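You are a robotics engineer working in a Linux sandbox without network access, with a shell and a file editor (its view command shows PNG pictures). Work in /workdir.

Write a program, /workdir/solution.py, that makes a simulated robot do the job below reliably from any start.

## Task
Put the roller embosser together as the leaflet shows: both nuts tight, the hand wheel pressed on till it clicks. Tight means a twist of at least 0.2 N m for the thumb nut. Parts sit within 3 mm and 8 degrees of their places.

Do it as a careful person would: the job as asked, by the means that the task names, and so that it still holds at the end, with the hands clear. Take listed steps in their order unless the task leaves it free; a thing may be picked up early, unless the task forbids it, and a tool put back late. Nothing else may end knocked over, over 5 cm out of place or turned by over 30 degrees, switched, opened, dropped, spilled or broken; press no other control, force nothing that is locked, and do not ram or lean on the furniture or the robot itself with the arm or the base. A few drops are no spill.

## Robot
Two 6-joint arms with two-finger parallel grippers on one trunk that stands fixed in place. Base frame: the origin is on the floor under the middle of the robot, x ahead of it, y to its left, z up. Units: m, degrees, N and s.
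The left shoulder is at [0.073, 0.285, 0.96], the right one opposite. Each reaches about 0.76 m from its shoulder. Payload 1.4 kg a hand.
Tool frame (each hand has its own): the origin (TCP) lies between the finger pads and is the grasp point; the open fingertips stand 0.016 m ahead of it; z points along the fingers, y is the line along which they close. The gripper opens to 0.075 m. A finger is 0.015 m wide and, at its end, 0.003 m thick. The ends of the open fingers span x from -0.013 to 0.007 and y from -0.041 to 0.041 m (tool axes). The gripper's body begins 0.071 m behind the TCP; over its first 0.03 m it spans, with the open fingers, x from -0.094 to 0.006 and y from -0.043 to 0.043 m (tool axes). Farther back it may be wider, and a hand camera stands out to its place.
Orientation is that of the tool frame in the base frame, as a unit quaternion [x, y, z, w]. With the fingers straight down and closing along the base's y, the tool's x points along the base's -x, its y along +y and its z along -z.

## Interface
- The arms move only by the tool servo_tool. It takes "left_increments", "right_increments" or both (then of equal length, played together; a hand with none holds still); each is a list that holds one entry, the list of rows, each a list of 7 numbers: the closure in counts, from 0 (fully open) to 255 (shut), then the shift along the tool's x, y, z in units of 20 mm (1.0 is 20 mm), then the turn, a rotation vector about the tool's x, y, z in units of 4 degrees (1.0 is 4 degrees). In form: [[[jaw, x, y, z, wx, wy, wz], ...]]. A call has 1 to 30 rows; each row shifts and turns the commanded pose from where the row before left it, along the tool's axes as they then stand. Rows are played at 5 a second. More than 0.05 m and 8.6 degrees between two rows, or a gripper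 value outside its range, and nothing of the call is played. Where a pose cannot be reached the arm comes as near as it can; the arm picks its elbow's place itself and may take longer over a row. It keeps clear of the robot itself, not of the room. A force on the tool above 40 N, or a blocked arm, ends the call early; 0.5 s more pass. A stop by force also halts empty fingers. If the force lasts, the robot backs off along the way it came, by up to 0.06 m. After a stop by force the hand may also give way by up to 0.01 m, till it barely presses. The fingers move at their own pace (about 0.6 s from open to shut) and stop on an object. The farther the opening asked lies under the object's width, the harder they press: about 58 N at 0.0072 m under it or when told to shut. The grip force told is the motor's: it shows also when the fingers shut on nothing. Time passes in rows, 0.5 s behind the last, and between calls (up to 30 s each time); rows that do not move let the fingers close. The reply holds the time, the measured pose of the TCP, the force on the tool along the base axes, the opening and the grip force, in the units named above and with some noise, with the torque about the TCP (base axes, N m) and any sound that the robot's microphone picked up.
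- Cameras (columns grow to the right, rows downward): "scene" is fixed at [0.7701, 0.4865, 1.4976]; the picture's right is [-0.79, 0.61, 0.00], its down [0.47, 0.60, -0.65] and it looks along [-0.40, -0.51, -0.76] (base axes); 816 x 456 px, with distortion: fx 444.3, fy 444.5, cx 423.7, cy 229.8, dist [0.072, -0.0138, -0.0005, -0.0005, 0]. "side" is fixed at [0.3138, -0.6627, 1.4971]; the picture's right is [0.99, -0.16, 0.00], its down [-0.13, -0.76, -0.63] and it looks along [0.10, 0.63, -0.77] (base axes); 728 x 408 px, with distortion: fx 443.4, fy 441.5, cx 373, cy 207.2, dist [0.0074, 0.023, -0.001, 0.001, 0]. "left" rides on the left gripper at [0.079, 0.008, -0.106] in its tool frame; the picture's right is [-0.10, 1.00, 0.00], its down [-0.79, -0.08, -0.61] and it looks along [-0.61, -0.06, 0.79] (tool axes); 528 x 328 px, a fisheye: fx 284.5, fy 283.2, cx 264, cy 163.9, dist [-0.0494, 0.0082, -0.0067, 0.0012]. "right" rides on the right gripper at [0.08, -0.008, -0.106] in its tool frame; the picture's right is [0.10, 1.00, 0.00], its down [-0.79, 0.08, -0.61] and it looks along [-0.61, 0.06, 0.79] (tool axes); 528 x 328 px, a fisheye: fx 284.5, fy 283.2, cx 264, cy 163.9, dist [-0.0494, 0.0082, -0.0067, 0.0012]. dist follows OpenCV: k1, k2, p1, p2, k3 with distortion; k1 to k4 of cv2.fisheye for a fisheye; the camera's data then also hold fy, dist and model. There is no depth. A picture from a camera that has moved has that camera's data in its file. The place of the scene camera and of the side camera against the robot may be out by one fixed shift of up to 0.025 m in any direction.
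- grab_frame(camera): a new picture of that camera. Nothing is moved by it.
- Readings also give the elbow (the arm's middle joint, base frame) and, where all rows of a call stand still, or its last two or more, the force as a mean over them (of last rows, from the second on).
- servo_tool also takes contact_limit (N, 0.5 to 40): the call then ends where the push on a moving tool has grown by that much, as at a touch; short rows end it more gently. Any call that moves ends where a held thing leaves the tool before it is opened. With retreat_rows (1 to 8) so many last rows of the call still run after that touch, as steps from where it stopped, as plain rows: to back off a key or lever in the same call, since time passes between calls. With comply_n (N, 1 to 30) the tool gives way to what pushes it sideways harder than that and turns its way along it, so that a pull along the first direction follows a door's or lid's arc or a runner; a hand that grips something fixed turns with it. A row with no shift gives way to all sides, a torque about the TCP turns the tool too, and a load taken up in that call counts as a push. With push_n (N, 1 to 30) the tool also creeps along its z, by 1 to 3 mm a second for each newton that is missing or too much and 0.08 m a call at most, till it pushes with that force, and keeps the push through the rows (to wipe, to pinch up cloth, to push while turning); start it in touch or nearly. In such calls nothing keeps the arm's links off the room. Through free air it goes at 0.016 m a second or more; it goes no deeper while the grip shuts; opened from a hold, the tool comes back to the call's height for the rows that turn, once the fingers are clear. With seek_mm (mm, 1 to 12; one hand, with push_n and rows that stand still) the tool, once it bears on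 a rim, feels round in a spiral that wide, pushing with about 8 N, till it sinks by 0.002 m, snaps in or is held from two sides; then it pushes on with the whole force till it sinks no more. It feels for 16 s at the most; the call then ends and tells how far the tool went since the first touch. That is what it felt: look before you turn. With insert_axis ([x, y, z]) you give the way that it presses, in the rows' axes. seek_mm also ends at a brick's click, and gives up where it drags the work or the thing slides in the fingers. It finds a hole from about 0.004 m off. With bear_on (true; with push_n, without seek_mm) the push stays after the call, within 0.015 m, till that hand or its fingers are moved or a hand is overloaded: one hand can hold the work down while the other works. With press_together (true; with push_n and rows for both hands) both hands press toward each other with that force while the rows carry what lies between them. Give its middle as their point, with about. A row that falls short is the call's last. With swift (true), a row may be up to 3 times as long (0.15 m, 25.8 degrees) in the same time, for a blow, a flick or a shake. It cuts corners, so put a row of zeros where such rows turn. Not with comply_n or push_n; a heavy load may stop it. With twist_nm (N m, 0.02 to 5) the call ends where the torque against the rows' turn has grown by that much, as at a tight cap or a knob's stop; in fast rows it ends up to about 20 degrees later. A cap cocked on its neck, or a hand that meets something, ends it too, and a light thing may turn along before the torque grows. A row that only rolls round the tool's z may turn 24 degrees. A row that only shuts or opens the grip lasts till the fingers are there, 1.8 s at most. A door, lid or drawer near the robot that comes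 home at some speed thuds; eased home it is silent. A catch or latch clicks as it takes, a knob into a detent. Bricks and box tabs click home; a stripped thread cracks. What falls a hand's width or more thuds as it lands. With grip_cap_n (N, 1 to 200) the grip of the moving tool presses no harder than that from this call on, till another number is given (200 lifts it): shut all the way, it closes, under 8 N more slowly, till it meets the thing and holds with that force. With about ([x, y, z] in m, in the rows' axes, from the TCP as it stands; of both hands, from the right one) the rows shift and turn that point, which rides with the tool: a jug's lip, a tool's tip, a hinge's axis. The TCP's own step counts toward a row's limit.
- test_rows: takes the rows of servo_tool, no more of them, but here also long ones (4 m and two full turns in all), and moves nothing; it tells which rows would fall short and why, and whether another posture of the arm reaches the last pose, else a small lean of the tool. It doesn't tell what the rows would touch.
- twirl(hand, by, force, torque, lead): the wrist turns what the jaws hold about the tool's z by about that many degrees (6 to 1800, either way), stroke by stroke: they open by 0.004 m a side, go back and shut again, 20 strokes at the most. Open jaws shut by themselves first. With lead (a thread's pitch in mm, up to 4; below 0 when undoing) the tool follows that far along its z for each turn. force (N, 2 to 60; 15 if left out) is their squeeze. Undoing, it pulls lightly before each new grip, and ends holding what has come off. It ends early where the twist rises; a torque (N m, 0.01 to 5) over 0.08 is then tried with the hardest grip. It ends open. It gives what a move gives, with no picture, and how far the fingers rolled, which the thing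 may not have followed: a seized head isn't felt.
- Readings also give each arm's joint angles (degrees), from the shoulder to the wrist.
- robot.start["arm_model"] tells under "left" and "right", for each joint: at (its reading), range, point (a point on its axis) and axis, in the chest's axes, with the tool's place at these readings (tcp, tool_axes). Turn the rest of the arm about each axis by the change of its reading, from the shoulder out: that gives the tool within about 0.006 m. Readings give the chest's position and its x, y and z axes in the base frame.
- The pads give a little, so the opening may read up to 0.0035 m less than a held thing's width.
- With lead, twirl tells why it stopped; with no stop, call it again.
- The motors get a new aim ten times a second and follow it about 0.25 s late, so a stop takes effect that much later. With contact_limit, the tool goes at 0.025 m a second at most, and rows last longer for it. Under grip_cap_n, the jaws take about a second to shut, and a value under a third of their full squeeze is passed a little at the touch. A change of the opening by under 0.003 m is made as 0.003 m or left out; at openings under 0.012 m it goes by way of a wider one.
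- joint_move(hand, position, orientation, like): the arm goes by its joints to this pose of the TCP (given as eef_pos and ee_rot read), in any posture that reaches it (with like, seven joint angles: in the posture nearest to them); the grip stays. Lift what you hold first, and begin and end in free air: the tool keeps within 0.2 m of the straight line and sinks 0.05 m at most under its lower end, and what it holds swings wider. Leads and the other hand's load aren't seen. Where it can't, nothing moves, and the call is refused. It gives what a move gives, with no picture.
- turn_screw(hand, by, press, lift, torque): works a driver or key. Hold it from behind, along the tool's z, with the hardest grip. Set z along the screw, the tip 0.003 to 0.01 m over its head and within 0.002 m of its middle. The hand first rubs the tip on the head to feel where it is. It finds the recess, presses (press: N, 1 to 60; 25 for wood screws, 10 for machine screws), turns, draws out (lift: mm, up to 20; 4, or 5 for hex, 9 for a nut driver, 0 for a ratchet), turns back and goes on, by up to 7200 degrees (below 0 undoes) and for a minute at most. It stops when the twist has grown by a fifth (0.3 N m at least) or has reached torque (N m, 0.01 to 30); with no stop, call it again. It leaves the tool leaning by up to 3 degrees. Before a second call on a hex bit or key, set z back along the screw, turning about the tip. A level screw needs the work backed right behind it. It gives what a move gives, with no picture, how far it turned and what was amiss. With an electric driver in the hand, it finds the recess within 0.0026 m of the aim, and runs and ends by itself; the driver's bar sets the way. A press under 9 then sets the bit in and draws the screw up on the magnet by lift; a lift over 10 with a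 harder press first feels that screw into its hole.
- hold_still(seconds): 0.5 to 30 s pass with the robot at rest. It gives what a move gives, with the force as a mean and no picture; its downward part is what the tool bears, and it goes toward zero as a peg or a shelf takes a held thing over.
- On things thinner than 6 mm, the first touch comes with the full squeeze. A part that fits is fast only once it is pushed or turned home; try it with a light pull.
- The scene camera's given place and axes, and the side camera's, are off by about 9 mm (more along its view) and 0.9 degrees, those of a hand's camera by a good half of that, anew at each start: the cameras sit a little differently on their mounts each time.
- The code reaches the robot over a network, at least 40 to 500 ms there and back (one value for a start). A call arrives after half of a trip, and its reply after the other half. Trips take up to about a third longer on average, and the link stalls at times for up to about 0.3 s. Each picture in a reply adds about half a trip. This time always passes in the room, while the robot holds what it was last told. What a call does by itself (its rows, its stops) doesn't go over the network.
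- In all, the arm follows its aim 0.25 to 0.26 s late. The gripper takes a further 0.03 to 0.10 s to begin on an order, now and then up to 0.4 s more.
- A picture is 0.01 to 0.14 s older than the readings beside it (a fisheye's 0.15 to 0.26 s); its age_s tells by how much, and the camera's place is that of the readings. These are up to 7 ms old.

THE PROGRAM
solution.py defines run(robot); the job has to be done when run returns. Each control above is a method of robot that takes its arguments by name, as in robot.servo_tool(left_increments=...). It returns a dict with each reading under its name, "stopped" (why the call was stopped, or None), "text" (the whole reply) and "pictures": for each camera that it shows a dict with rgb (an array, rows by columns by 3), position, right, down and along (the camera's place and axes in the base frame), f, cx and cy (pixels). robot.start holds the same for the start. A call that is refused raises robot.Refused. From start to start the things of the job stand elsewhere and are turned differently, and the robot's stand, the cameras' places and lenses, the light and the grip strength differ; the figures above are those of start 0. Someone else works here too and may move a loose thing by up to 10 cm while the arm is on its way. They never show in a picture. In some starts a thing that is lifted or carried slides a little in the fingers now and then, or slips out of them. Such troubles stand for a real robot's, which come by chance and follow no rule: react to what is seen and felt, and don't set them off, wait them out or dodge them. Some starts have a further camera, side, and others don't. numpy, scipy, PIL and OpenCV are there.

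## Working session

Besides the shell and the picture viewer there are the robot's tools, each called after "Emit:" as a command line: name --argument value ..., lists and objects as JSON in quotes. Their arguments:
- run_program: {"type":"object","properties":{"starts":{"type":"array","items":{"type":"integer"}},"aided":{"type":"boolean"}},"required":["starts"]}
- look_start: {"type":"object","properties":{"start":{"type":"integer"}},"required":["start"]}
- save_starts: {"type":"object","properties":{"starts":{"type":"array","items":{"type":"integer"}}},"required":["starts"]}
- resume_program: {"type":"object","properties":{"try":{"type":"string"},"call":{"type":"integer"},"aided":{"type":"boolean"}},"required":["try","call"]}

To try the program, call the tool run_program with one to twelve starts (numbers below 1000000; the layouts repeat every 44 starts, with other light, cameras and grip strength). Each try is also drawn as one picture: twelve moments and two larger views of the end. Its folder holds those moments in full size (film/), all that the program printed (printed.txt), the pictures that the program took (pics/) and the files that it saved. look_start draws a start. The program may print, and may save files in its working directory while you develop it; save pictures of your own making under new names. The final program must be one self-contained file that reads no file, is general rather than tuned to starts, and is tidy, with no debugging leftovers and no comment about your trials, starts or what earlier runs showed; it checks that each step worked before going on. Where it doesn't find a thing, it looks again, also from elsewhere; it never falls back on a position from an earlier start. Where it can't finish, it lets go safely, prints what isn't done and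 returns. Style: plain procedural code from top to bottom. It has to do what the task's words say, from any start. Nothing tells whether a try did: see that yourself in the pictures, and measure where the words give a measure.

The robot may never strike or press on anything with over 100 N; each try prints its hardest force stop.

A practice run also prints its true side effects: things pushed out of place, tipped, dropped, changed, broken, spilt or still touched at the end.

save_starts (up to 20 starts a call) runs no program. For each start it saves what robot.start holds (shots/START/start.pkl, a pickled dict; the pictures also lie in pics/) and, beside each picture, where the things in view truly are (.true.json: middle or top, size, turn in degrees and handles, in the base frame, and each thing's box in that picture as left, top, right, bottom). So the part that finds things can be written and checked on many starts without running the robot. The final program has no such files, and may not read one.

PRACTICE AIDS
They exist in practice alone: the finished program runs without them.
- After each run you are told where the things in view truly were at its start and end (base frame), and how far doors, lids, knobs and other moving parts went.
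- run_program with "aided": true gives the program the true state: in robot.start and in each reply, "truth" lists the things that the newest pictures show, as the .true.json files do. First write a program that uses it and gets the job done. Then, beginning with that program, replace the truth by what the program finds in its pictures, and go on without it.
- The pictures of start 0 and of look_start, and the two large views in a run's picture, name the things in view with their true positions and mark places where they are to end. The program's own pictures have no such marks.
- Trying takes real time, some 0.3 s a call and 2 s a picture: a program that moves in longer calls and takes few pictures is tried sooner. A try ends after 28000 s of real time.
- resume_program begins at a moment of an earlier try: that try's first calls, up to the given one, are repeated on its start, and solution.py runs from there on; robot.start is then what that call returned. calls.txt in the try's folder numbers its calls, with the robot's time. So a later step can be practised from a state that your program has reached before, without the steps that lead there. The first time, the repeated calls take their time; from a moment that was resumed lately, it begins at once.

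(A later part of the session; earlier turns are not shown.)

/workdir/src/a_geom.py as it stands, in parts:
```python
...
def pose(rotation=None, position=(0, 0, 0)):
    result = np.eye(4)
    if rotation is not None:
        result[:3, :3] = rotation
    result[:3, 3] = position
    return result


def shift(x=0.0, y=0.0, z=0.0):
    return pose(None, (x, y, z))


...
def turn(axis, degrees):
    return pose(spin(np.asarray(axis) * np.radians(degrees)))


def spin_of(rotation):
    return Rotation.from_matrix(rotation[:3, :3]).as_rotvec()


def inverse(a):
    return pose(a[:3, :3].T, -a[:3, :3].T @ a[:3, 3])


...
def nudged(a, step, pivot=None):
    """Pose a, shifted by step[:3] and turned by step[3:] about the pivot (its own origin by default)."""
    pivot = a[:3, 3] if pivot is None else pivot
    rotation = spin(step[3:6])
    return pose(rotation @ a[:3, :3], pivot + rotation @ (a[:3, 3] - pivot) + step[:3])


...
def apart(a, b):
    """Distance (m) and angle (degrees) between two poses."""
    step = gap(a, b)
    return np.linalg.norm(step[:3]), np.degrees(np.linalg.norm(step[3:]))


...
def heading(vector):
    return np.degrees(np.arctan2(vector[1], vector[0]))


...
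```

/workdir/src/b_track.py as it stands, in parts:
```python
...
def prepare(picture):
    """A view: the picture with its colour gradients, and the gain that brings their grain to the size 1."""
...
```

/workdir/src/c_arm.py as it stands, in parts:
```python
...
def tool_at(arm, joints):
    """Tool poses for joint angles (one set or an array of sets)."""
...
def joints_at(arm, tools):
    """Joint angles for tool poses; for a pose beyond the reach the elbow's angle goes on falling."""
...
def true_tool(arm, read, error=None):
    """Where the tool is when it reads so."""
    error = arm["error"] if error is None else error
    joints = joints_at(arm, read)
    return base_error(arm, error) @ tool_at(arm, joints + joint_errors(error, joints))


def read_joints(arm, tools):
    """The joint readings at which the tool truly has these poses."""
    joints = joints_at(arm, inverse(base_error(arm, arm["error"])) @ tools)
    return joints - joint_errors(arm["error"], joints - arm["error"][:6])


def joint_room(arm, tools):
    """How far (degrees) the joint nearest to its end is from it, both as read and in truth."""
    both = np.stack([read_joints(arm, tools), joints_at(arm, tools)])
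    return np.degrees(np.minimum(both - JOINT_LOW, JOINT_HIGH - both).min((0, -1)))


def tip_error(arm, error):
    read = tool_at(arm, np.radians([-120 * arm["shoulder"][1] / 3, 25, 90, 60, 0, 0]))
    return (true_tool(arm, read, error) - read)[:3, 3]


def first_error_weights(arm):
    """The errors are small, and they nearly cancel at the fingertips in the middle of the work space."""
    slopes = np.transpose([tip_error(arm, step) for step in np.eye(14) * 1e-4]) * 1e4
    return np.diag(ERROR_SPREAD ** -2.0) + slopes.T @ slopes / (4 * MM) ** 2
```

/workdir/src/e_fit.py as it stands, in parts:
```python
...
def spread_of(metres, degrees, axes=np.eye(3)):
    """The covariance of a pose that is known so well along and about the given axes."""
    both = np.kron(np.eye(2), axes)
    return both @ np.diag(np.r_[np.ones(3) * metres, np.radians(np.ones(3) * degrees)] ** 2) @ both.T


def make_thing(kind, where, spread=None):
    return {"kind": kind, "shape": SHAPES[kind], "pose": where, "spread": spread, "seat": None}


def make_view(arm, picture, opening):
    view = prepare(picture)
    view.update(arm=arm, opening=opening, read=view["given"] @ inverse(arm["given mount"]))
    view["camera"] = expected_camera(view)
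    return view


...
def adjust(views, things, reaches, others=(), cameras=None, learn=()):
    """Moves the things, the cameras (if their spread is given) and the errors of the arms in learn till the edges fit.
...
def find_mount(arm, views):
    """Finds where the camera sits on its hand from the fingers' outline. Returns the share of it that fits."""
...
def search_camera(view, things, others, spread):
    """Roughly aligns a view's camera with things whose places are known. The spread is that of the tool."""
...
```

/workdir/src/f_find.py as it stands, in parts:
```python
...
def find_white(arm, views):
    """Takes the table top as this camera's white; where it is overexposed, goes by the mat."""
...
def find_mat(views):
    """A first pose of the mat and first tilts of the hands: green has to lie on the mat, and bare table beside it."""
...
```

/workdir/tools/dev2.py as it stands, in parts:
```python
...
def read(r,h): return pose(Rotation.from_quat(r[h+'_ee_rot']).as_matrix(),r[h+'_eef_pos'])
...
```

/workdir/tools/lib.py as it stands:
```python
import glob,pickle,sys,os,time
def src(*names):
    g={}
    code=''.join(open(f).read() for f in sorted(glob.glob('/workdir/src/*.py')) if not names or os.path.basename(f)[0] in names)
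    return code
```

View /workdir/scratch/a.png

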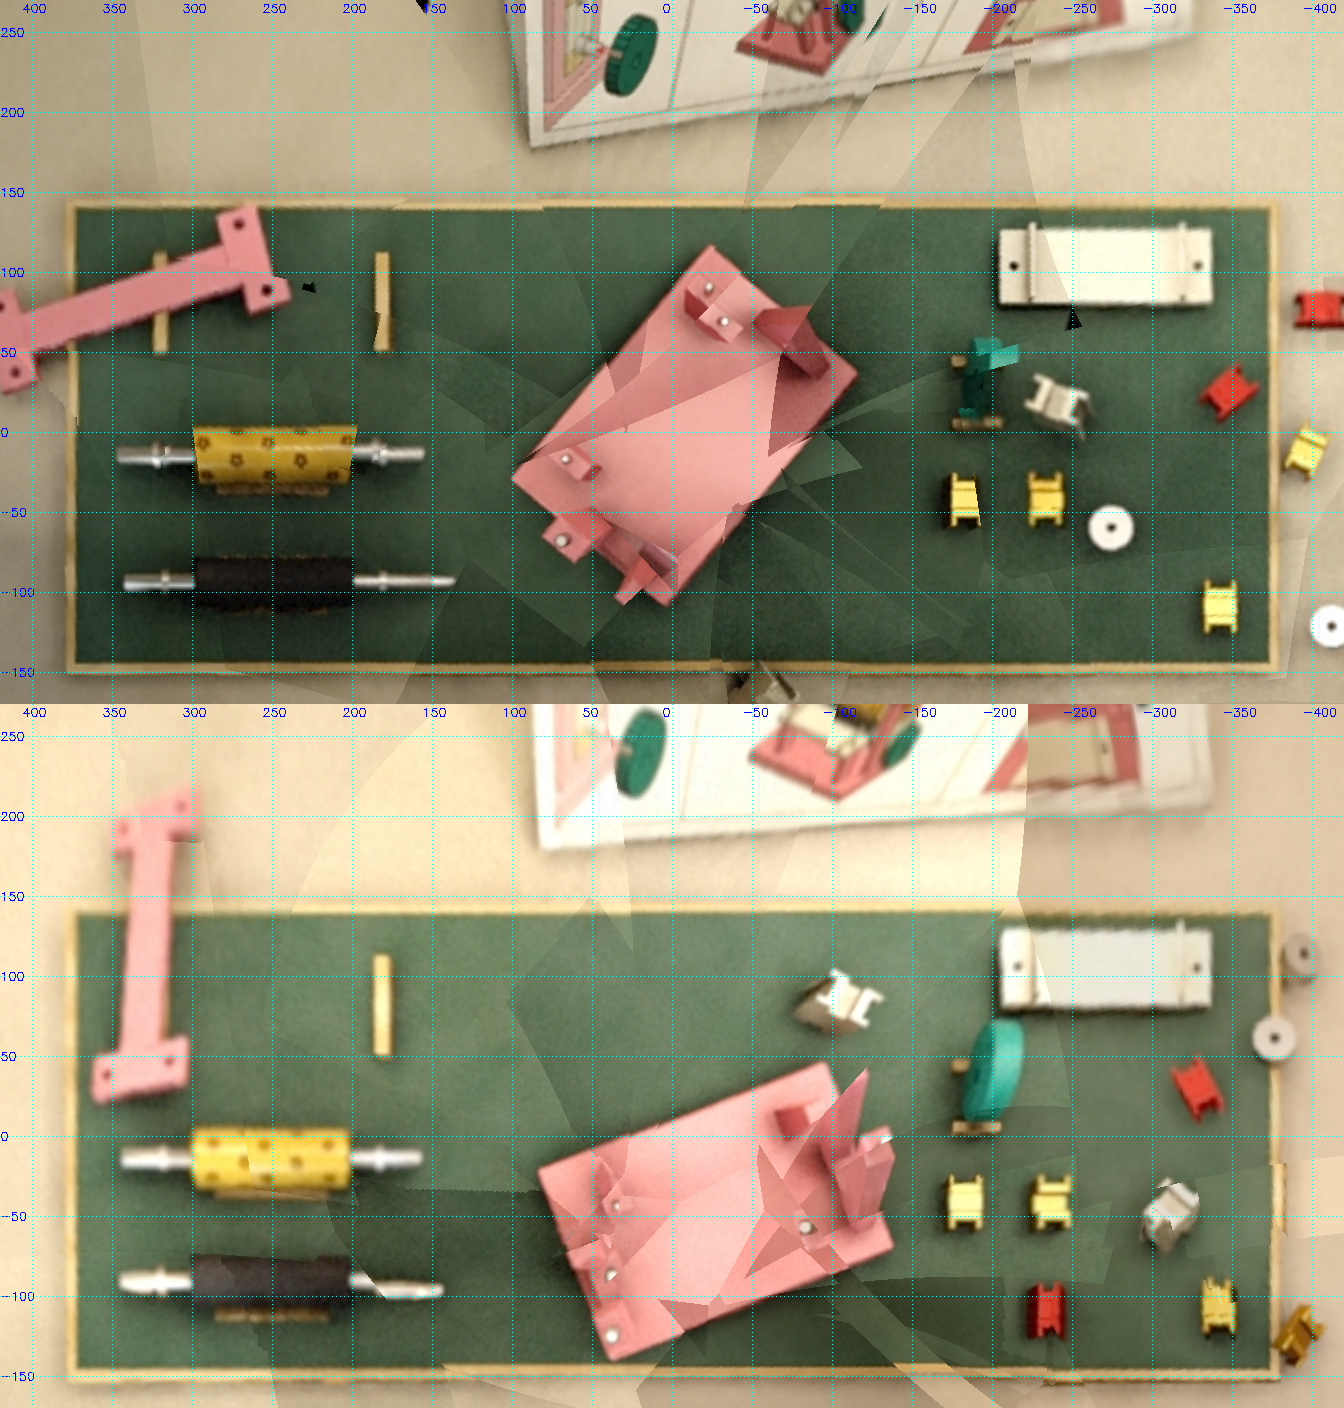

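```bash
cd /workdir; cat > src/h_robot.py <<'E'


# ---------------------------------------------------------------- moving the arms

CAMERA_SPREAD = spread_of(1.2 * MM, 0.3)


def take_in(cell, reply):
    """Notes the readings of a reply. Returns whether the call ran to its end."""
    cell["reply"] = reply
    for arm in cell["arms"]:
        hand = arm["hand"]
        arm["read"] = pose(Rotation.from_quat(reply[hand + "_ee_rot"]).as_matrix(), reply[hand + "_eef_pos"])
        arm["opening"] = reply[hand + "_grip_width"]
        if arm["held"]:
            arm["held"]["pose"] = tool_now(arm) @ arm["in hand"]
    return not reply.get("stopped")


def tool_now(arm):
    """Where the tool truly is: by the arm's error, and by what the newest picture showed beyond that."""
    return nudged(true_tool(arm, arm["read"]), arm["beyond"])


def reading_for(arm, tool):
    return tool_at(arm, read_joints(arm, nudged(tool, -arm["beyond"])))


def rows_through(arm, readings):
    steps = [inverse(a) @ b for a, b in zip([arm["aim"]] + readings, readings)]
    jaw = float(np.clip(255 * (1 - arm["asked"] / 0.075), 0, 255))
    return [[jaw] + (step[:3, 3] / 0.02).tolist() + (np.degrees(spin_of(step)) / 4).tolist() for step in steps]


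def play(cell, paths, **options):
    """Commands arms through lists of poses, given as they are to read. Returns whether it ran to the end."""
    count = max(len(readings) for _, readings in paths)
    paths = [(arm, list(readings) + [readings[-1]] * (count - len(readings))) for arm, readings in paths]
    for first in range(0, count, 30):
        rows = {arm["hand"] + "_increments": [rows_through(arm, readings[first:first + 30])] for arm, readings in paths}
        finished = take_in(cell, cell["robot"].servo_tool(**rows, **options))
        for arm, readings in paths:
            arm["aim"] = readings[first:first + 30][-1] if finished else arm["read"]
        if not finished:
            return False
    return True


def line(start, end, speed=0.1):
    """Poses a row apart on the straight way, at about that speed (m/s)."""
    distance, angle = apart(start, end)
    count = int(max(distance / (0.2 * speed), angle / 6)) + 1
    return [nudged(start, gap(start, end) * (k + 1) / count) for k in range(count)]


def move(cell, arm, tool, speed=0.1, rest=0, **options):
    readings = line(arm["aim"], reading_for(arm, tool), speed)
    return play(cell, [(arm, readings + readings[-1:] * rest)], **options)


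def set_opening(cell, arm, opening, **options):
    arm["asked"] = opening
    return play(cell, [(arm, [arm["aim"]])], **options)


def take_view(cell, arm):
    reply = cell["robot"].grab_frame(camera=arm["hand"])
    return make_view(arm, reply["pictures"][arm["hand"]], arm["opening"])


def make_cell(robot):
    cell = {"robot": robot, "things": [], "arms": [{"hand": hand, "held": None, "beyond": np.zeros(6)} for hand in ("left", "right")]}
    take_in(cell, robot.start)
    for arm in cell["arms"]:
        first_joint = robot.start["arm_model"][arm["hand"]]
        arm["shoulder"] = np.array([0.06, 0.3 if arm["hand"] == "left" else -0.3, 0.96])
        arm["error weights"], arm["error"] = first_error_weights(arm), USUAL_ERROR.copy()
        arm["error"][9:12] = -tip_error(arm, USUAL_ERROR)
        arm["given mount"] = arm["mount"] = inverse(arm["read"]) @ prepare(robot.start["pictures"][arm["hand"]])["given"]
        arm["aim"], arm["asked"] = arm["read"], arm["opening"]
    return cell


def joint_line(arm, start, end):
    """Poses a row apart while the joints go evenly from one set of readings to another."""
    fine = tool_at(arm, np.linspace(start, end, 9))
    rows = max(max(distance / 0.042, angle / 7.5) for distance, angle in map(apart, fine[:-1], fine[1:]))
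    return list(tool_at(arm, np.linspace(start, end, int(8 * rows) + 2))[1:])
E
cat > tools/live.py <<'E'
# helpers for test programs that run on the robot
import sys; sys.path[:0]=['/workdir/tools']
from lib import *
exec(src())
np.set_printoptions(suppress=True,precision=2,linewidth=200)
U=np.array([1000]*3+[57.3]*3)
def ori(yaw=0,pitch=0,roll=0): return Rotation.from_euler('ZYX',[yaw,pitch,roll],degrees=True).as_matrix()@DOWN
def jgo(cell,arm,q,rest=1):
    q=np.radians(q) if np.ndim(q)==1 else read_joints(arm,q)
    arm['beyond']=np.zeros(6)
    p=joint_line(arm,joints_at(arm,arm['aim']),q);return play(cell,[(arm,p+p[-1:]*rest)])
def keep(cell,v,tag=''):
    cell.setdefault('log',[]).append(dict(tag=tag,hand=v['arm']['hand'],rgb=v['rgb'],lens=v['lens'],given=v['given'],camera=v['camera'],opening=v['opening'],mount=v['arm']['mount']))
    pickle.dump(cell['log'],open('views.pkl','wb'))
def truth(cell,name): return [t for t in cell['truth'] if t['name']==name]
def aided_survey(cell):
    rb=cell['robot'];cell['truth']=rb.start['truth'];L,R=cell['arms']
    V=[make_view(a,rb.start['pictures'][a['hand']],a['opening']) for a in cell['arms']]
    w=truth(cell,'hand wheel')[0];M=shift(*w['centre'])@turn(Z,w['yaw']+180)@shift(-.026,.19,-.024)
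    f=truth(cell,'embosser frame')[0];F=shift(*f['centre'])@turn(Z,f['yaw'])@shift(z=-0.056)
    el=100 if M[0,3]<.45 else 85
    for a in cell['arms']: a['asked']=.014
    for l,r in((20,-20),(-30,-20),(20,30)):
        P=[(a,joint_line(a,joints_at(a,a['aim']),np.radians([s,0,el,78,0,s/2]))) for a,s in((L,l),(R,r))]
        play(cell,[(a,p+p[-1:]*2) for a,p in P])
        V+=[take_view(cell,a) for a,s in((L,l),(R,r)) if (l,r)==(20,-20) or abs(s)==30]
    for a in cell['arms']:
        mine=[v for v in V if v['arm'] is a];find_mount(a,mine);find_white(a,mine)
    base=[a['error'].copy() for a in cell['arms']]
    find_mat(V)
    mat=make_thing('mat',M,spread_of((.0005,.0005,1e-5),(.001,.001,.3)));fr=make_thing('frame',F,spread_of((.0004,.0004,1e-5),(.001,.001,.3)))
    for v in V:
        for sp in((.008,2.5),(.003,1)): search_camera(v,[mat,fr],[fr],spread_of(*sp))
    adjust(V,[mat,fr],[5,4,3],[fr],spread_of(.02,5))
    for a,e in zip(cell['arms'],base): a['error']=e
    adjust(V,[mat,fr],[3,3,3,2,2,2],[fr],CAMERA_SPREAD,cell['arms'])
    for a in cell['arms']: a['error weights']=a['fit weights'];print(a['hand'],np.degrees(a['error'][:6]))
    print('support',mat['support'],fr['support'])
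    cell['mat'],cell['frame']=mat,fr
    jgo(cell,R,[-20,0,el,78,0,0])
    return V
def relook(cell,arm,spread=spread_of((.002,.002,1e-4),(.01,.01,1))):
    v=take_view(cell,arm);fr=cell['frame'];fr['spread']=spread
    search_camera(v,[fr],[],spread_of(.003,.8));adjust([v],[fr],[4,3,3,2,2,2],[],CAMERA_SPREAD,[arm]);arm['error weights']=arm['fit weights']
    arm['beyond']=gap(true_tool(arm,v['read']),v['camera']@inverse(arm['mount']));keep(cell,v)
    print('look',round(fr['support'],2),arm['beyond']*U,fr['pose'][:3,3]*1000,round(heading(fr['pose'][:3,0]),1))
    return v
def state(cell,arm,tag=''):
    r=cell['reply'];h=arm['hand']
    print(tag,'lag',gap(arm['aim'],arm['read'])*U,'F',r.get(h+'_mean force',r[h+'_wrist_force']),'T',r[h+'_wrist_torque'],'w',arm['opening'],r['stopped'] or '')
E
cat > solution.py <<'E'
import sys; sys.path.insert(0,'/workdir/tools')
from live import *
def run(robot):
    print(robot.start['arm_model']['right'])
    cell=make_cell(robot);aided_survey(cell);L,R=cell['arms'];fr=cell['frame'];F=fr['pose']
    # grip the front tall post at +x across its thickness
    G=F@shift(.080,-.003,.085)@pose(ori(90,-15))
    R['asked']=.03
    print('room',joint_room(R,G))
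    jgo(cell,R,shift(z=.06)@G,2);relook(cell,R);G=fr['pose']@shift(.080,-.003,.085)@pose(ori(90,-15))
    H=shift(z=.05)@G
    move(cell,R,H,rest=1);state(cell,R,'free')
    rng=np.random.default_rng(0)
    for k in range(4):
        T=nudged(H,np.r_[rng.normal(size=3)*.002,0,0,0]);want=reading_for(R,T);move(cell,R,T)
        out=[]
        for i in range(4):
            e=gap(R['read'],want);out.append(e[:3]*1000);play(cell,[(R,[nudged(R['aim'],e)])])
        print('servo',np.array(out).ravel(),gap(R['read'],want)*U)
    move(cell,R,G,.05,rest=2);state(cell,R,'at')
    set_opening(cell,R,0);play(cell,[(R,[R['aim']]*3)]);state(cell,R,'shut')
    move(cell,R,shift(z=.03)@G,.03,rest=3);state(cell,R,'lifted')
    g=robot.grab_frame(camera='scene');print([t for t in g['truth'] if 'frame' in t['name']])
    N=nudged(G,np.r_[-.06,0,0,0,0,np.radians(40)],F[:3,3])
    move(cell,R,shift(z=.03)@N,.06,rest=3);state(cell,R,'carried')
    g=robot.grab_frame(camera='scene');print([t for t in g['truth'] if 'frame' in t['name']])
    move(cell,R,N,.03,rest=3);state(cell,R,'down')
    set_opening(cell,R,.03);move(cell,R,shift(z=.07)@N,rest=2)
    # stiffness: shut fingers on the frame's base
    set_opening(cell,R,0)
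    fr['pose']=nudged(fr['pose'],np.r_[-.06,0,0,0,0,np.radians(40)],F[:3,3]);relook(cell,R,spread_of((.006,.006,1e-4),(.01,.01,3)))
    S=fr['pose']@shift(.080,.0385,.111)@pose(ori(90,0))@shift(0,0,-.016)
    S=fr['pose']@shift(.080,-.010,.093)@pose(ori(90,0))@shift(.004,0,-.016)
    move(cell,R,shift(z=.02)@S)
    for z in(5,2,0,-1,-2,-3,-4,-6,-8,-10,-4,0,5):
        move(cell,R,shift(z=z*MM)@S,.02,rest=3);state(cell,R,z)
    print(cell['reply']['text'])
    move(cell,R,shift(z=.06)@S)
E
(for i in $(seq 60); do top -bn1 | head -12 | tail -6 | cut -c1-100; sleep 3; done > /tmp/top.log &) ; echo ok
```

```text
ok
```

Emit:
run_program --starts '[32]' --aided true

```text
start 32: the program ran to its end; ended at 83 s after 58 calls; force stops 0; side effects: none; picture: runs/010_start32/film.png
truly, at the start (base frame, m): embosser frame middle [0.353, 0.16, 0.805], turned -90.0 degrees; half bearing middle [0.219, -0.142, 0.756], turned -126.0 degrees; double bearing middle [0.314, 0.01, 0.764], turned -115.0 degrees; half bearing middle [0.24, -0.192, 0.756], turned -90.0 degrees; spring pad middle [0.354, -0.165, 0.755], turned -3.0 degrees; half bearing middle [0.239, -0.226, 0.756], turned 92.0 degrees; double bearing middle [0.369, -0.257, 0.755], turned -115.0 degrees; half bearing middle [0.306, -0.03, 0.756], turned -90.0 degrees; spring pad middle [0.43, -0.217, 0.755], turned 112.0 degrees; rubber roller middle [0.254, 0.39, 0.764], turned 0.0 degrees; flower roller middle [0.331, 0.4, 0.764], turned -180.0 degrees; top bridge middle [0.451, 0.424, 0.752], turned 49.0 degrees; feed plate middle [0.45, -0.12, 0.762], turned -90.0 degrees; thumb nut middle [0.287, -0.082, 0.754], turned -113.0 degrees; thumb nut middle [0.3, -0.26, 0.745],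 turned -12.0 degrees; hand wheel middle [0.376, -0.04, 0.773], turned -180.0 degrees
truly, at the end (base frame, m): embosser frame middle [0.312, 0.16, 0.805], turned -56.0 degrees; half bearing middle [0.219, -0.142, 0.756], turned -126.0 degrees; double bearing middle [0.314, 0.01, 0.764], turned -115.0 degrees; half bearing middle [0.24, -0.192, 0.756], turned -90.0 degrees; spring pad middle [0.354, -0.165, 0.755], turned -3.0 degrees; half bearing middle [0.239, -0.226, 0.756], turned 92.0 degrees; double bearing middle [0.369, -0.257, 0.755], turned -115.0 degrees; half bearing middle [0.306, -0.03, 0.756], turned -90.0 degrees; spring pad middle [0.43, -0.217, 0.755], turned 112.0 degrees; rubber roller middle [0.254, 0.39, 0.764], turned 0.0 degrees; flower roller middle [0.331, 0.4, 0.764], turned -180.0 degrees; top bridge middle [0.451, 0.424, 0.752], turned 49.0 degrees; feed plate middle [0.45, -0.12, 0.762], turned -90.0 degrees; thumb nut middle [0.287, -0.082, 0.754], turned -113.0 degrees; thumb nut middle [0.3, -0.26, 0.745], turned -12.0 degrees; hand wheel middle [0.376, -0.04, 0.773], turned -180.0 degrees
 0.11  -5.23] F [-1.7, -3.21, -8.5] T [-0.02, 0.24, -0.68] w 0.0118 
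[{'name': 'embosser frame', 'centre': [0.311, 0.16, 0.805], 'size': [0.188, 0.125, 0.111], 'yaw': -56.0, 'tilt': 0, 'foot_top_z': [0.749, 0.861]}]
down lag [ 9.21 -2.12  2.66  0.39 -0.48 -5.16] F [6.01, 5.83, 3.82] T [-0.24, 0.42, -0.66] w 0.0118 
look 0.15 [-0.49 -0.16 -2.05 -0.28  0.03  0.07] [301.35 156.73 749.02] -51.6
5 lag [-1.1   0.24 -0.27 -0.05  0.03  0.09] F [-0.78, -1.03, -0.15] T [0.04, 0.0, -0.02] w 0.0 
2 lag [-1.22 -0.02 -0.71  0.15 -0.24  0.09] F [0.11, 0.16, 0.06] T [-0.02, 0.04, 0.0] w 0.0 
0 lag [-0.23  0.81  2.83  0.49 -0.59  0.2 ] F [0.97, 1.52, 1.76] T [-0.01, -0.05, 0.01] w 0.0 
-1 lag [ 0.53  1.19  5.03  0.74 -0.62  0.2 ] F [0.42, 1.13, 1.76] T [-0.01, -0.03, -0.01] w 0.0 
-2 lag [ 1.09  1.98  7.22  1.37 -1.12  0.2 ] F [-0.91, -1.38, 1.51] T [0.0, 0.0, -0.02] w 0.0 
-3 lag [ 1.35  2.47  9.39  1.36 -1.1   0.2 ] F [-0.09, 0.38, 3.5] T [0.03, -0.09, -0.04] w 0.0 
-4 lag [ 1.85  3.14 11.19  1.75 -1.45  0.2 ] F [1.11, 1.51, 3.88] T [-0.04, -0.07, 0.01] w 0.0 
-6 lag [ 1.66  3.   13.08  1.43 -1.19  0.2 ] F [-0.51, -0.43, 3.93] T [0.03, -0.02, -0.01] w 0.0 
-8 lag [ 1.68  3.18 15.28  1.43 -1.19  0.2 ] F [0.43, 0.85, 4.74] T [-0.02, -0.06, 0.01] w 0.0 
-10 lag [ 1.81  3.25 17.18  1.57 -1.27  0.2 ] F [0.25, 0.65, 5.45] T [0.01, -0.05, -0.01] w 0.0 
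-4 lag [ 1.75  3.04 11.39  1.43 -1.19  0.2 ] F [0.27, 0.72, 2.73] T [0.0, -0.05, 0.0] w 0.0 
0 lag [ 0.07  0.61  3.23  0.64 -0.3   0.2 ] F [-0.28, -0.1, 0.62] T [-0.03, 0.01, 0.01] w 0.0 
5 lag [-0.2  -0.76 -2.97 -0.3   0.07 -0.02] F [0.85, 1.46, -0.37] T [0.01, 0.01, 0.01] w 0.0 
time_s: 80.2
left_eef_pos: [0.279, 0.3875, 0.9976]
left_ee_rot: [-0.089, 0.996, 0.007, 0.015]
left_wrist_force: [0.2, 0.4, -1.4]
left_mean force: [-0.06, -0.16, -0.01]
left_wrist_torque: [-0.02, 0.01, 0.04]
left_grip_width: 0.0133
left_finger_force: 0.1
left_joint angles: [-19.8, -0.1, 0.0, 100.4, 77.8, 90.3, -9.7]
left_elbow: [0.079, 0.3071, 1.2241]
right_eef_pos: [0.3469, 0.087, 0.8778]
right_ee_rot: [-0.304, 0.952, 0.017, 0.023]
right_wrist_force: [0.8, 0.2, -0.1]
right_mean force: [0.85, 1.46, -0.37]
right_wrist_torque: [0.01, 0.01, 0.01]
right_grip_width: 0.0
right_finger_force: 43.6
right_joint angles: [51.9, 68.7, 0.0, 20.3, 87.7, 89.9, 16.5]
right_elbow: [0.2238, -0.091, 1.0562]
right joints allow a turn about the tool's z of: [100.0, -10.0]
chest position: [0.0001, 0.0001, 0.9601]
chest axes: [[1.0, 0.0, 0.0], [0.0, 1.0, 0.0], [0.0, 0.0, 1.0]]
```

```bash
cd /workdir; cat runs/010_start32/printed.txt | head -24 | cut -c1-1500; awk 'NR%6==2||NR%6==3' /tmp/top.log | head -30 | cut -c1-90
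```

```text
{'at': [31.71, 16.9, 0.0, 85.87, 77.29, 89.75, 31.7], 'range': [[-148.0, 173.0], [-88.0, 118.0], [0.0, 0.0], [2.0, 175.0], [-88.0, 88.0], [2.0, 178.0], [-118.0, 118.0]], 'point': [[0.06, -0.3, -0.0409], [0.077, -0.2895, 0.0], [0.077, -0.2895, 0.0], [0.1423, -0.2491, 0.2526], [0.3568, -0.1166, 0.257], [0.3904, -0.0959, 0.1829], [0.3567, -0.1165, 0.1477]], 'axis': [[0.0, 0.0, 1.0], [-0.5256, 0.8507, 0.0], [0.0, 0.0, 0.0], [-0.5256, 0.8507, 0.0], [-0.5256, 0.8507, 0.0], [-0.8507, -0.5256, 0.0011], [-0.0032, 0.0031, -1.0]], 'slides': [False, False, False, False, False, False, False], 'tcp': [0.3122, -0.1161, 0.0168], 'tool_axes': [[-1.0, -0.0002, 0.0032], [-0.0002, 1.0, 0.0031], [-0.0032, 0.0031, -1.0]]}
left [-0.17  0.09 -0.26 -3.53  0.47 -0.34]
right [ 0.77 -1.21  0.28  0.9   0.86 -2.16]
support 0.8833473696865818 0.5530445351507352
room 28.945810142000873
look 0.59 [ 0.31 -0.22 -0.73  0.03 -0.21 -0.02] [352.85 160.76 749.01] -90.2
free lag [-0.09  1.37  2.33 -0.08 -0.29  0.19] F [2.8, 3.7, 0.4] T [0.0, 0.02, 0.0] w 0.0296 
servo [ 0.07 -1.34 -0.56  0.47  0.46  3.04  0.77  0.16  1.34 -0.83  0.16 -0.56] [-0.43  0.46 -0.56  0.06  0.4  -0.07]
servo [-0.19 -0.15  0.47 -0.59 -0.05  0.37 -0.49  0.05 -0.03  0.71  0.35  1.07] [ 0.21 -0.35 -0.93 -0.06 -0.06 -0.09]
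servo [-0.51  0.08 -1.52 -0.41  0.88  0.28 -0.01 -1.02  1.08  0.09 -0.22  1.78] [1.19 0.98 1.38 0.59 0.04 0.34]
servo [ 0.14 -0.17  2.64 -0.06  0.73  1.24  0.34  0.33 -0.46  0.44  0.13 -0.46] [ 0.04 -0.37 -0.06 -0.22  0.19  0.24]
at lag [ 0.29  1.01  3.14  0.33 -0.19 -0.22] F [0.31, 0.58, 1.16] T [0.01, 0.02, 0.0] w 0.0296 
shut lag [ 0.19  1.41  2.84  0.3  -0.19  0.  ] F [-0.47, -0.47, 0.63] T [-0.28, 0.09, -0.04] w 0.0118 
lifted lag [ -0.42  -0.28 -23.66  -1.05   0.55  -0.17] F [-0.58, -0.37, -9.51] T [0.06, -0.1, 0.01] w 0.0118 
[{'name': 'embosser frame', 'centre': [0.352, 0.159, 0.806], 'size': [0.188, 0.125, 0.111], 'yaw': -90.0, 'tilt': 1, 'foot_top_z': [0.749, 0.863]}]
carried lag [  8.51  -3.18 -25.35  -0.4    0.11  -5.23] F [-1.7, -3.21, -8.5] T [-0.02, 0.24, -0.68] w 0.0118 
[{'name': 'embosser frame', 'centre': [0.311, 0.16, 0.805], 'size': [0.188, 0.125, 0.111], 'yaw': -56.0, 'tilt': 0, 'foot_top_z': [0.749, 0.861]}]
down lag [ 9.21 -2.12  2.66  0.39 -0.48 -5.16] F [6.01, 5.83, 3.82] T [-0.24, 0.42, -0.66] w 0.0118 
look 0.15 [-0.49 -0.16 -2.05 -0.28  0.03  0.07] [301.35 156.73 749.02] -51.6
5 lag [-1.1   0.24 -0.27 -0.05  0.03  0.09] F [-0.78, -1.03, -0.15] T [0.04, 0.0, -0.02] w 0.0 
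2 lag [-1.22 -0.02 -0.71  0.15 -0.24  0.09] F [0.11, 0.16, 0.06] T [-0.02, 0.04, 0.0] w 0.0 
0 lag [-0.23  0.81  2.83  0.49 -0.59  0.2 ] F [0.97, 1.52, 1.76] T [-0.01, -0.05, 0.01] w 0.0 
-1 lag [ 0.53  1.19  5.03  0.74 -0.62  0.2 ] F [0.42, 1.13, 1.76] T [-0.01, -0.03, -0.01] w 0.0 
-2 lag [ 1.09  1.98  7.22  1.37 -1.12  0.2 ] F [-0.91, -1.38, 1.51] T [0.0, 0.0, -0.02] w 0.0 
    1 root      10 -10   65552  13416   9996 S   5.0   0.3   0:14.75 process_a+
   15 root      20   0       0      0      0 I   5.0   0.0   0:00.60 rcu_preem+
    1 root      10 -10   65552  13416   9996 S   0.0   0.3   0:14.76 process_a+
    2 root      20   0       0      0      0 S   0.0   0.0   0:00.00 kthreadd
    1 root      10 -10   65552  13416   9996 S   0.0   0.3   0:14.76 process_a+
    2 root      20   0       0      0      0 S   0.0   0.0   0:00.00 kthreadd
    1 root      10 -10   65552  13416   9996 S   0.0   0.3   0:14.77 process_a+
    2 root      20   0       0      0      0 S   0.0   0.0   0:00.00 kthreadd
  440 root      20   0   31488  25868   5620 S   4.9   0.6   0:29.01 python3.13
    1 root      10 -10   65036  13088   9996 S   0.0   0.3   0:14.77 process_a+
    1 root      10 -10   65036  13088   9996 S   0.0   0.3   0:14.78 process_a+
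    2 root      20   0       0      0      0 S   0.0   0.0   0:00.00 kthreadd
    1 root      10 -10   65036  13088   9996 S   0.0   0.3   0:14.78 process_a+
    2 root      20   0       0      0      0 S   0.0   0.0   0:00.00 kthreadd
  440 root      20   0   31488  25868   5620 S   5.0   0.6   0:29.09 python3.13
    1 root      10 -10   65036  13088   9996 S   0.0   0.3   0:14.79 process_a+
    1 root      10 -10   65036  13088   9996 S   0.0   0.3   0:14.79 process_a+
    2 root      20   0       0      0      0 S   0.0   0.0   0:00.00 kthreadd
    1 root      10 -10   65036  13088   9996 S   0.0   0.3   0:14.80 process_a+
    2 root      20   0       0      0      0 S   0.0   0.0   0:00.00 kthreadd
  440 root      20   0   31488  25868   5620 S   4.9   0.6   0:29.15 python3.13
    1 root      10 -10   65036  13088   9996 S   0.0   0.3   0:14.81 process_a+
    1 root      10 -10   65036  13088   9996 S   0.0   0.3   0:14.81 process_a+
    2 root      20   0       0      0      0 S   0.0   0.0   0:00.00 kthreadd
  440 root      20   0   31488  25868   5620 S   5.0   0.6   0:29.20 python3.13
    1 root      10 -10   65036  13088   9996 S   0.0   0.3   0:14.82 process_a+
    1 root      10 -10   65036  13088   9996 S   0.0   0.3   0:14.82 process_a+
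    2 root      20   0       0      0      0 S   0.0   0.0   0:00.00 kthreadd
    1 root      10 -10   65036  13088   9996 S   0.0   0.3   0:14.82 process_a+
    2 root      20   0       0      0      0 S   0.0   0.0   0:00.00 kthreadd
```

```bash
cd /workdir; cat > solution.py <<'E'
import sys; sys.path.insert(0,'/workdir/tools')
from live import *
def run(robot):
    cell=make_cell(robot);L,R=cell['arms'];f=open('log.txt','w')
    def P(*a): print(*a,file=f,flush=True)
    jgo(cell,L,[20,0,100,78,0,0])
    jgo(cell,R,[10,20,90,55,0,0],0);H=R['aim']
    def show(tag): P(tag.ljust(10),round(cell['reply']['time_s'],1),'aim',gap(H,R['aim'])[:3]*1000,'read',gap(H,R['read'])*U,'q',np.array(cell['reply']['right_joint angles'])[[0,1,3,4,5,6]],cell['reply'].get('right_mean force',''))
    show('arrive')
    for i in range(3): play(cell,[(R,[R['aim']])]);show('zero')
    take_in(cell,robot.hold_still(seconds=3));show('hold')
    for ax in range(3):
        for d in(.5,.5,.5,.5,0,-.5,-.5,-.5,-.5,0,5,0,-5,0):
            play(cell,[(R,[shift(*np.eye(3)[ax]*d*MM)@R['aim']])]);show('xyz'[ax]+str(d))
E
```

```text
(no output)
```

Emit:
run_program --starts '[32]'

```text
start 32: the program ran to its end; ended at 50 s after 48 calls; force stops 0; side effects: none; picture: runs/011_start32/film.png
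truly, at the start (base frame, m): embosser frame middle [0.353, 0.16, 0.805], turned -90.0 degrees; half bearing middle [0.219, -0.142, 0.756], turned -126.0 degrees; double bearing middle [0.314, 0.01, 0.764], turned -115.0 degrees; half bearing middle [0.24, -0.192, 0.756], turned -90.0 degrees; spring pad middle [0.354, -0.165, 0.755], turned -3.0 degrees; half bearing middle [0.239, -0.226, 0.756], turned 92.0 degrees; double bearing middle [0.369, -0.257, 0.755], turned -115.0 degrees; half bearing middle [0.306, -0.03, 0.756], turned -90.0 degrees; spring pad middle [0.43, -0.217, 0.755], turned 112.0 degrees; rubber roller middle [0.254, 0.39, 0.764], turned 0.0 degrees; flower roller middle [0.331, 0.4, 0.764], turned -180.0 degrees; top bridge middle [0.451, 0.424, 0.752], turned 49.0 degrees; feed plate middle [0.45, -0.12, 0.762], turned -90.0 degrees; thumb nut middle [0.287, -0.082, 0.754], turned -113.0 degrees; thumb nut middle [0.3, -0.26, 0.745], turned -12.0 degrees; hand wheel middle [0.376, -0.04, 0.773], turned -180.0 degrees
truly, at the end (base frame, m): embosser frame middle [0.353, 0.16, 0.805], turned -90.0 degrees; half bearing middle [0.219, -0.142, 0.756], turned -126.0 degrees; double bearing middle [0.314, 0.01, 0.764], turned -115.0 degrees; half bearing middle [0.24, -0.192, 0.756], turned -90.0 degrees; spring pad middle [0.354, -0.165, 0.755], turned -3.0 degrees; half bearing middle [0.239, -0.226, 0.756], turned 92.0 degrees; double bearing middle [0.369, -0.257, 0.755], turned -115.0 degrees; half bearing middle [0.306, -0.03, 0.756], turned -90.0 degrees; spring pad middle [0.43, -0.217, 0.755], turned 112.0 degrees; rubber roller middle [0.254, 0.39, 0.764], turned 0.0 degrees; flower roller middle [0.331, 0.4, 0.764], turned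 -180.0 degrees; top bridge middle [0.451, 0.424, 0.752], turned 49.0 degrees; feed plate middle [0.45, -0.12, 0.762], turned -90.0 degrees; thumb nut middle [0.287, -0.082, 0.754], turned -113.0 degrees; thumb nut middle [0.3, -0.26, 0.745], turned -12.0 degrees; hand wheel middle [0.376, -0.04, 0.773], turned -180.0 degrees
```

```bash
cd /workdir; cat runs/011_start32/log.txt | tr -s ' '
```

```text
arrive 3.8 aim [-0. 0. 0.] read [ 0.25 -0.81 2.73 0.03 -0.22 -0.4 ] q [ 9.9 19.7 89.8 55.2 90.1 0.3] 
zero 5.0 aim [-0. 0. 0.] read [ 0.15 -0.91 2.83 -0.08 -0.34 -0.41] q [ 9.9 19.7 89.8 55.3 90.2 0.3] [-0.64, -0.03, 0.6]
zero 5.9 aim [-0. 0. 0.] read [ 0.15 -0.91 2.83 -0.09 -0.23 -0.41] q [ 9.9 19.7 89.8 55.3 90.2 0.3] [-0.56, -0.17, 0.42]
zero 6.8 aim [-0. 0. 0.] read [ 0.15 -0.91 2.83 -0.09 -0.23 -0.41] q [ 9.9 19.7 89.8 55.3 90.2 0.3] [-0.54, -0.39, -0.12]
hold 10.5 aim [-0. 0. 0.] read [ 0.15 -0.91 2.83 -0.09 -0.23 -0.41] q [ 9.9 19.7 89.8 55.3 90.1 0.3] [-0.47, 0.04, 0.14]
x0.5 11.4 aim [0.5 0. 0. ] read [ 0.15 -0.11 1.53 -0.14 -0.12 -0.07] q [10.1 19.9 89.8 55.2 90.2 0. ] 
x0.5 12.4 aim [1. 0. 0.] read [ 0.65 -0.61 1.23 -0. -0.22 -0.17] q [10. 19.9 89.9 55.1 90.2 0. ] 
x0.5 13.3 aim [1.5 0. 0. ] read [ 0.75 -0.41 1.53 -0. -0.22 -0.17] q [10. 19.9 89.8 55.1 90.2 0. ] 
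x0.5 14.2 aim [2. 0. 0.] read [ 1.95 -0.41 1.13 -0. -0.22 -0.17] q [ 9.9 20.2 89.5 55.1 90.1 0. ] 
x0 15.2 aim [2. 0. 0.] read [ 1.95 -0.41 1.13 -0. -0.22 -0.17] q [ 9.9 20.2 89.5 55.1 90.1 0. ] [-0.78, -0.22, -0.27]
x-0.5 16.1 aim [1.5 0. 0. ] read [ 1.85 -0.21 1.23 -0. -0.22 -0.17] q [10. 20.2 89.5 55.1 90.2 0. ] 
x-0.5 17.1 aim [1. 0. 0.] read [ 1.85 -0.21 1.13 -0. -0.22 -0.17] q [10. 20.2 89.5 55.1 90.1 0. ] 
x-0.5 18.0 aim [0.5 0. 0. ] read [ 1.75 -0.21 1.13 -0. -0.22 -0.17] q [10. 20.2 89.5 55.1 90.1 0. ] 
x-0.5 18.9 aim [-0. 0. 0.] read [ 0.55 -0.21 -0.77 -0.15 -0. -0.07] q [10. 20.1 90. 54.9 90.2 0. ] 
x0 19.9 aim [-0. 0. 0.] read [ 0.55 -0.61 -0.87 -0.16 0.11 -0.07] q [10. 20.2 90. 54.9 90.1 0. ] [0.98, 0.22, -0.04]
x5 21.0 aim [5. 0. 0.] read [ 4.35 -0.81 0.93 -0.12 -0.36 -0.06] q [ 9.8 20.6 88.9 55.1 90.1 -0.1] 
x0 21.9 aim [5. 0. 0.] read [ 4.65 -0.71 0.83 -0.12 -0.36 -0.06] q [ 9.9 20.7 88.9 55.1 90.1 -0.1] [-1.83, -0.49, -0.5]
x-5 22.9 aim [-0. 0. 0.] read [ 0.75 -1.21 -1.77 -0.16 0.11 -0.07] q [ 9.9 20.3 90. 54.8 90.1 -0.1] 
x0 23.8 aim [-0. 0. 0.] read [ 0.85 -0.71 -1.37 -0.16 0.11 -0.07] q [ 9.9 20.2 90. 54.8 90.1 -0.1] [1.88, 0.72, 0.21]
y0.5 24.8 aim [-0. 0.5 0. ] read [ 0.85 -0.71 -1.37 -0.16 0.11 -0.07] q [ 9.9 20.2 90. 54.8 90.1 -0.1] 
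y0.5 25.7 aim [-0. 1. 0.] read [ 0.55 0.09 -0.77 -0.17 -0.01 0.04] q [10.1 20.1 90. 54.9 90.2 0. ] 
y0.5 26.6 aim [-0. 1.5 0. ] read [ 0.65 -0.01 -0.67 -0.17 -0.01 0.04] q [10.1 20.1 90. 54.9 90.1 -0.1] 
y0.5 27.6 aim [-0. 2. 0.] read [ 0.25 1.09 -0.87 -0.07 0. 0.17] q [10.2 20.1 90. 54.9 90.2 0. ] 
y0 28.5 aim [-0. 2. 0.] read [ 0.25 1.09 -0.87 -0.07 0. 0.17] q [10.2 20.1 90. 54.9 90.2 0. ] [0.96, 0.0, 0.13]
y-0.5 29.4 aim [-0. 1.5 0. ] read [ 0.25 1.09 -0.87 -0.07 0. 0.17] q [10.2 20.1 90. 54.9 90.2 0. ] 
y-0.5 30.4 aim [-0. 1. 0.] read [ 0.25 0.39 -0.67 -0.05 0. 0.06] q [10.1 20.1 90. 54.9 90.1 0. ] 
y-0.5 31.3 aim [-0. 0.5 0. ] read [ 0.25 0.39 -0.67 -0.05 0. 0.06] q [10.1 20.1 90. 54.9 90.1 0. ] 
y-0.5 32.3 aim [-0. 0. 0.] read [-0.05 -0.31 -0.57 -0.04 0.01 -0.06] q [10. 20. 90.1 54.9 90.1 0. ] 
y0 33.2 aim [-0. 0. 0.] read [-0.05 -0.31 -0.67 -0.04 0.01 -0.06] q [10. 20. 90.1 54.9 90.1 0. ] [1.49, 0.13, 0.22]
y5 34.1 aim [-0. 5. 0.] read [-0.45 4.29 -1.17 -0.07 0. 0.17] q [10.7 20.1 90.1 54.9 90.2 0.5] 
y0 35.1 aim [-0. 5. 0.] read [-0.45 4.19 -0.97 0.05 0.01 0.19] q [10.7 20.1 90.1 54.9 90.2 0.5] [-0.96, -0.31, -0.44]
y-5 36.0 aim [-0. 0. 0.] read [-0.25 1.89 -0.67 -0.07 0. 0.17] q [10.3 20. 90.1 54.9 90.1 0.1] 
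y0 37.0 aim [-0. 0. 0.] read [-0.25 1.49 -0.57 -0.05 0. 0.06] q [10.3 20. 90.1 54.9 90.1 0.1] [1.18, 0.66, -0.06]
z0.5 37.9 aim [-0. 0. 0.5] read [-0.25 1.49 -0.57 -0.05 0. 0.06] q [10.3 20. 90.1 54.9 90.1 0.1] 
z0.5 38.8 aim [-0. 0. 1.] read [-0.25 1.49 -0.17 -0.05 0. 0.06] q [10.3 20.1 90. 55. 90.1 0.1] 
z0.5 39.8 aim [-0. 0. 1.5] read [-0.25 0.59 0.13 -0.05 0. 0.06] q [10.1 20. 90. 55. 90.1 0.1] 
z0.5 40.7 aim [-0. 0. 2.] read [-0.25 0.59 0.13 -0.05 0. 0.06] q [10.1 20. 90. 55. 90.1 0.1] 
z0 41.6 aim [-0. 0. 2.] read [-0.25 0.59 0.13 -0.05 0. 0.06] q [10.1 20. 90. 55. 90.1 0.1] [0.61, 0.26, -0.27]
z-0.5 42.6 aim [-0. 0. 1.5] read [-0.25 0.59 0.13 -0.05 0. 0.06] q [10.1 20. 90. 55. 90.1 0.1] 
z-0.5 43.6 aim [-0. 0. 1.] read [-0.25 0.79 0.23 -0.05 0. 0.06] q [10.2 20. 90. 55. 90.2 0.1] 
z-0.5 44.5 aim [-0. 0. 0.5] read [-0.25 0.69 0.13 -0.05 0. 0.06] q [10.2 20. 90. 55. 90.1 0.1] 
z-0.5 45.5 aim [-0. 0. 0.] read [-0.95 0.69 -1.07 -0.06 0.12 0.06] q [10.1 19.9 90.3 54.8 90.1 0.1] 
z0 46.4 aim [-0. 0. 0.] read [-1.05 0.69 -1.17 -0.06 0.12 0.06] q [10.1 19.9 90.3 54.8 90.1 0.1] [1.26, 0.45, 0.48]
z5 47.4 aim [-0. 0. 5.] read [-1.55 0.29 2.43 -0.07 0.23 0.06] q [10.1 19.9 89.6 55.7 90.1 0.1] 
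z0 48.3 aim [-0. 0. 5.] read [-0.85 0.29 2.93 -0.06 0.12 0.06] q [10.2 19.8 89.5 55.8 90.1 0.1] [-0.39, 0.3, -0.42]
z-5 49.2 aim [-0. 0. 0.] read [-0.35 0.59 0.43 -0.04 -0.12 0.07] q [10.2 19.8 90.1 54.9 90.1 0.1] 
z0 50.2 aim [-0. 0. 0.] read [-0.35 0.59 0.43 -0.04 -0.12 0.07] q [10.2 19.8 90.1 54.9 90.1 0.1] [0.75, 0.05, 0.32]
```

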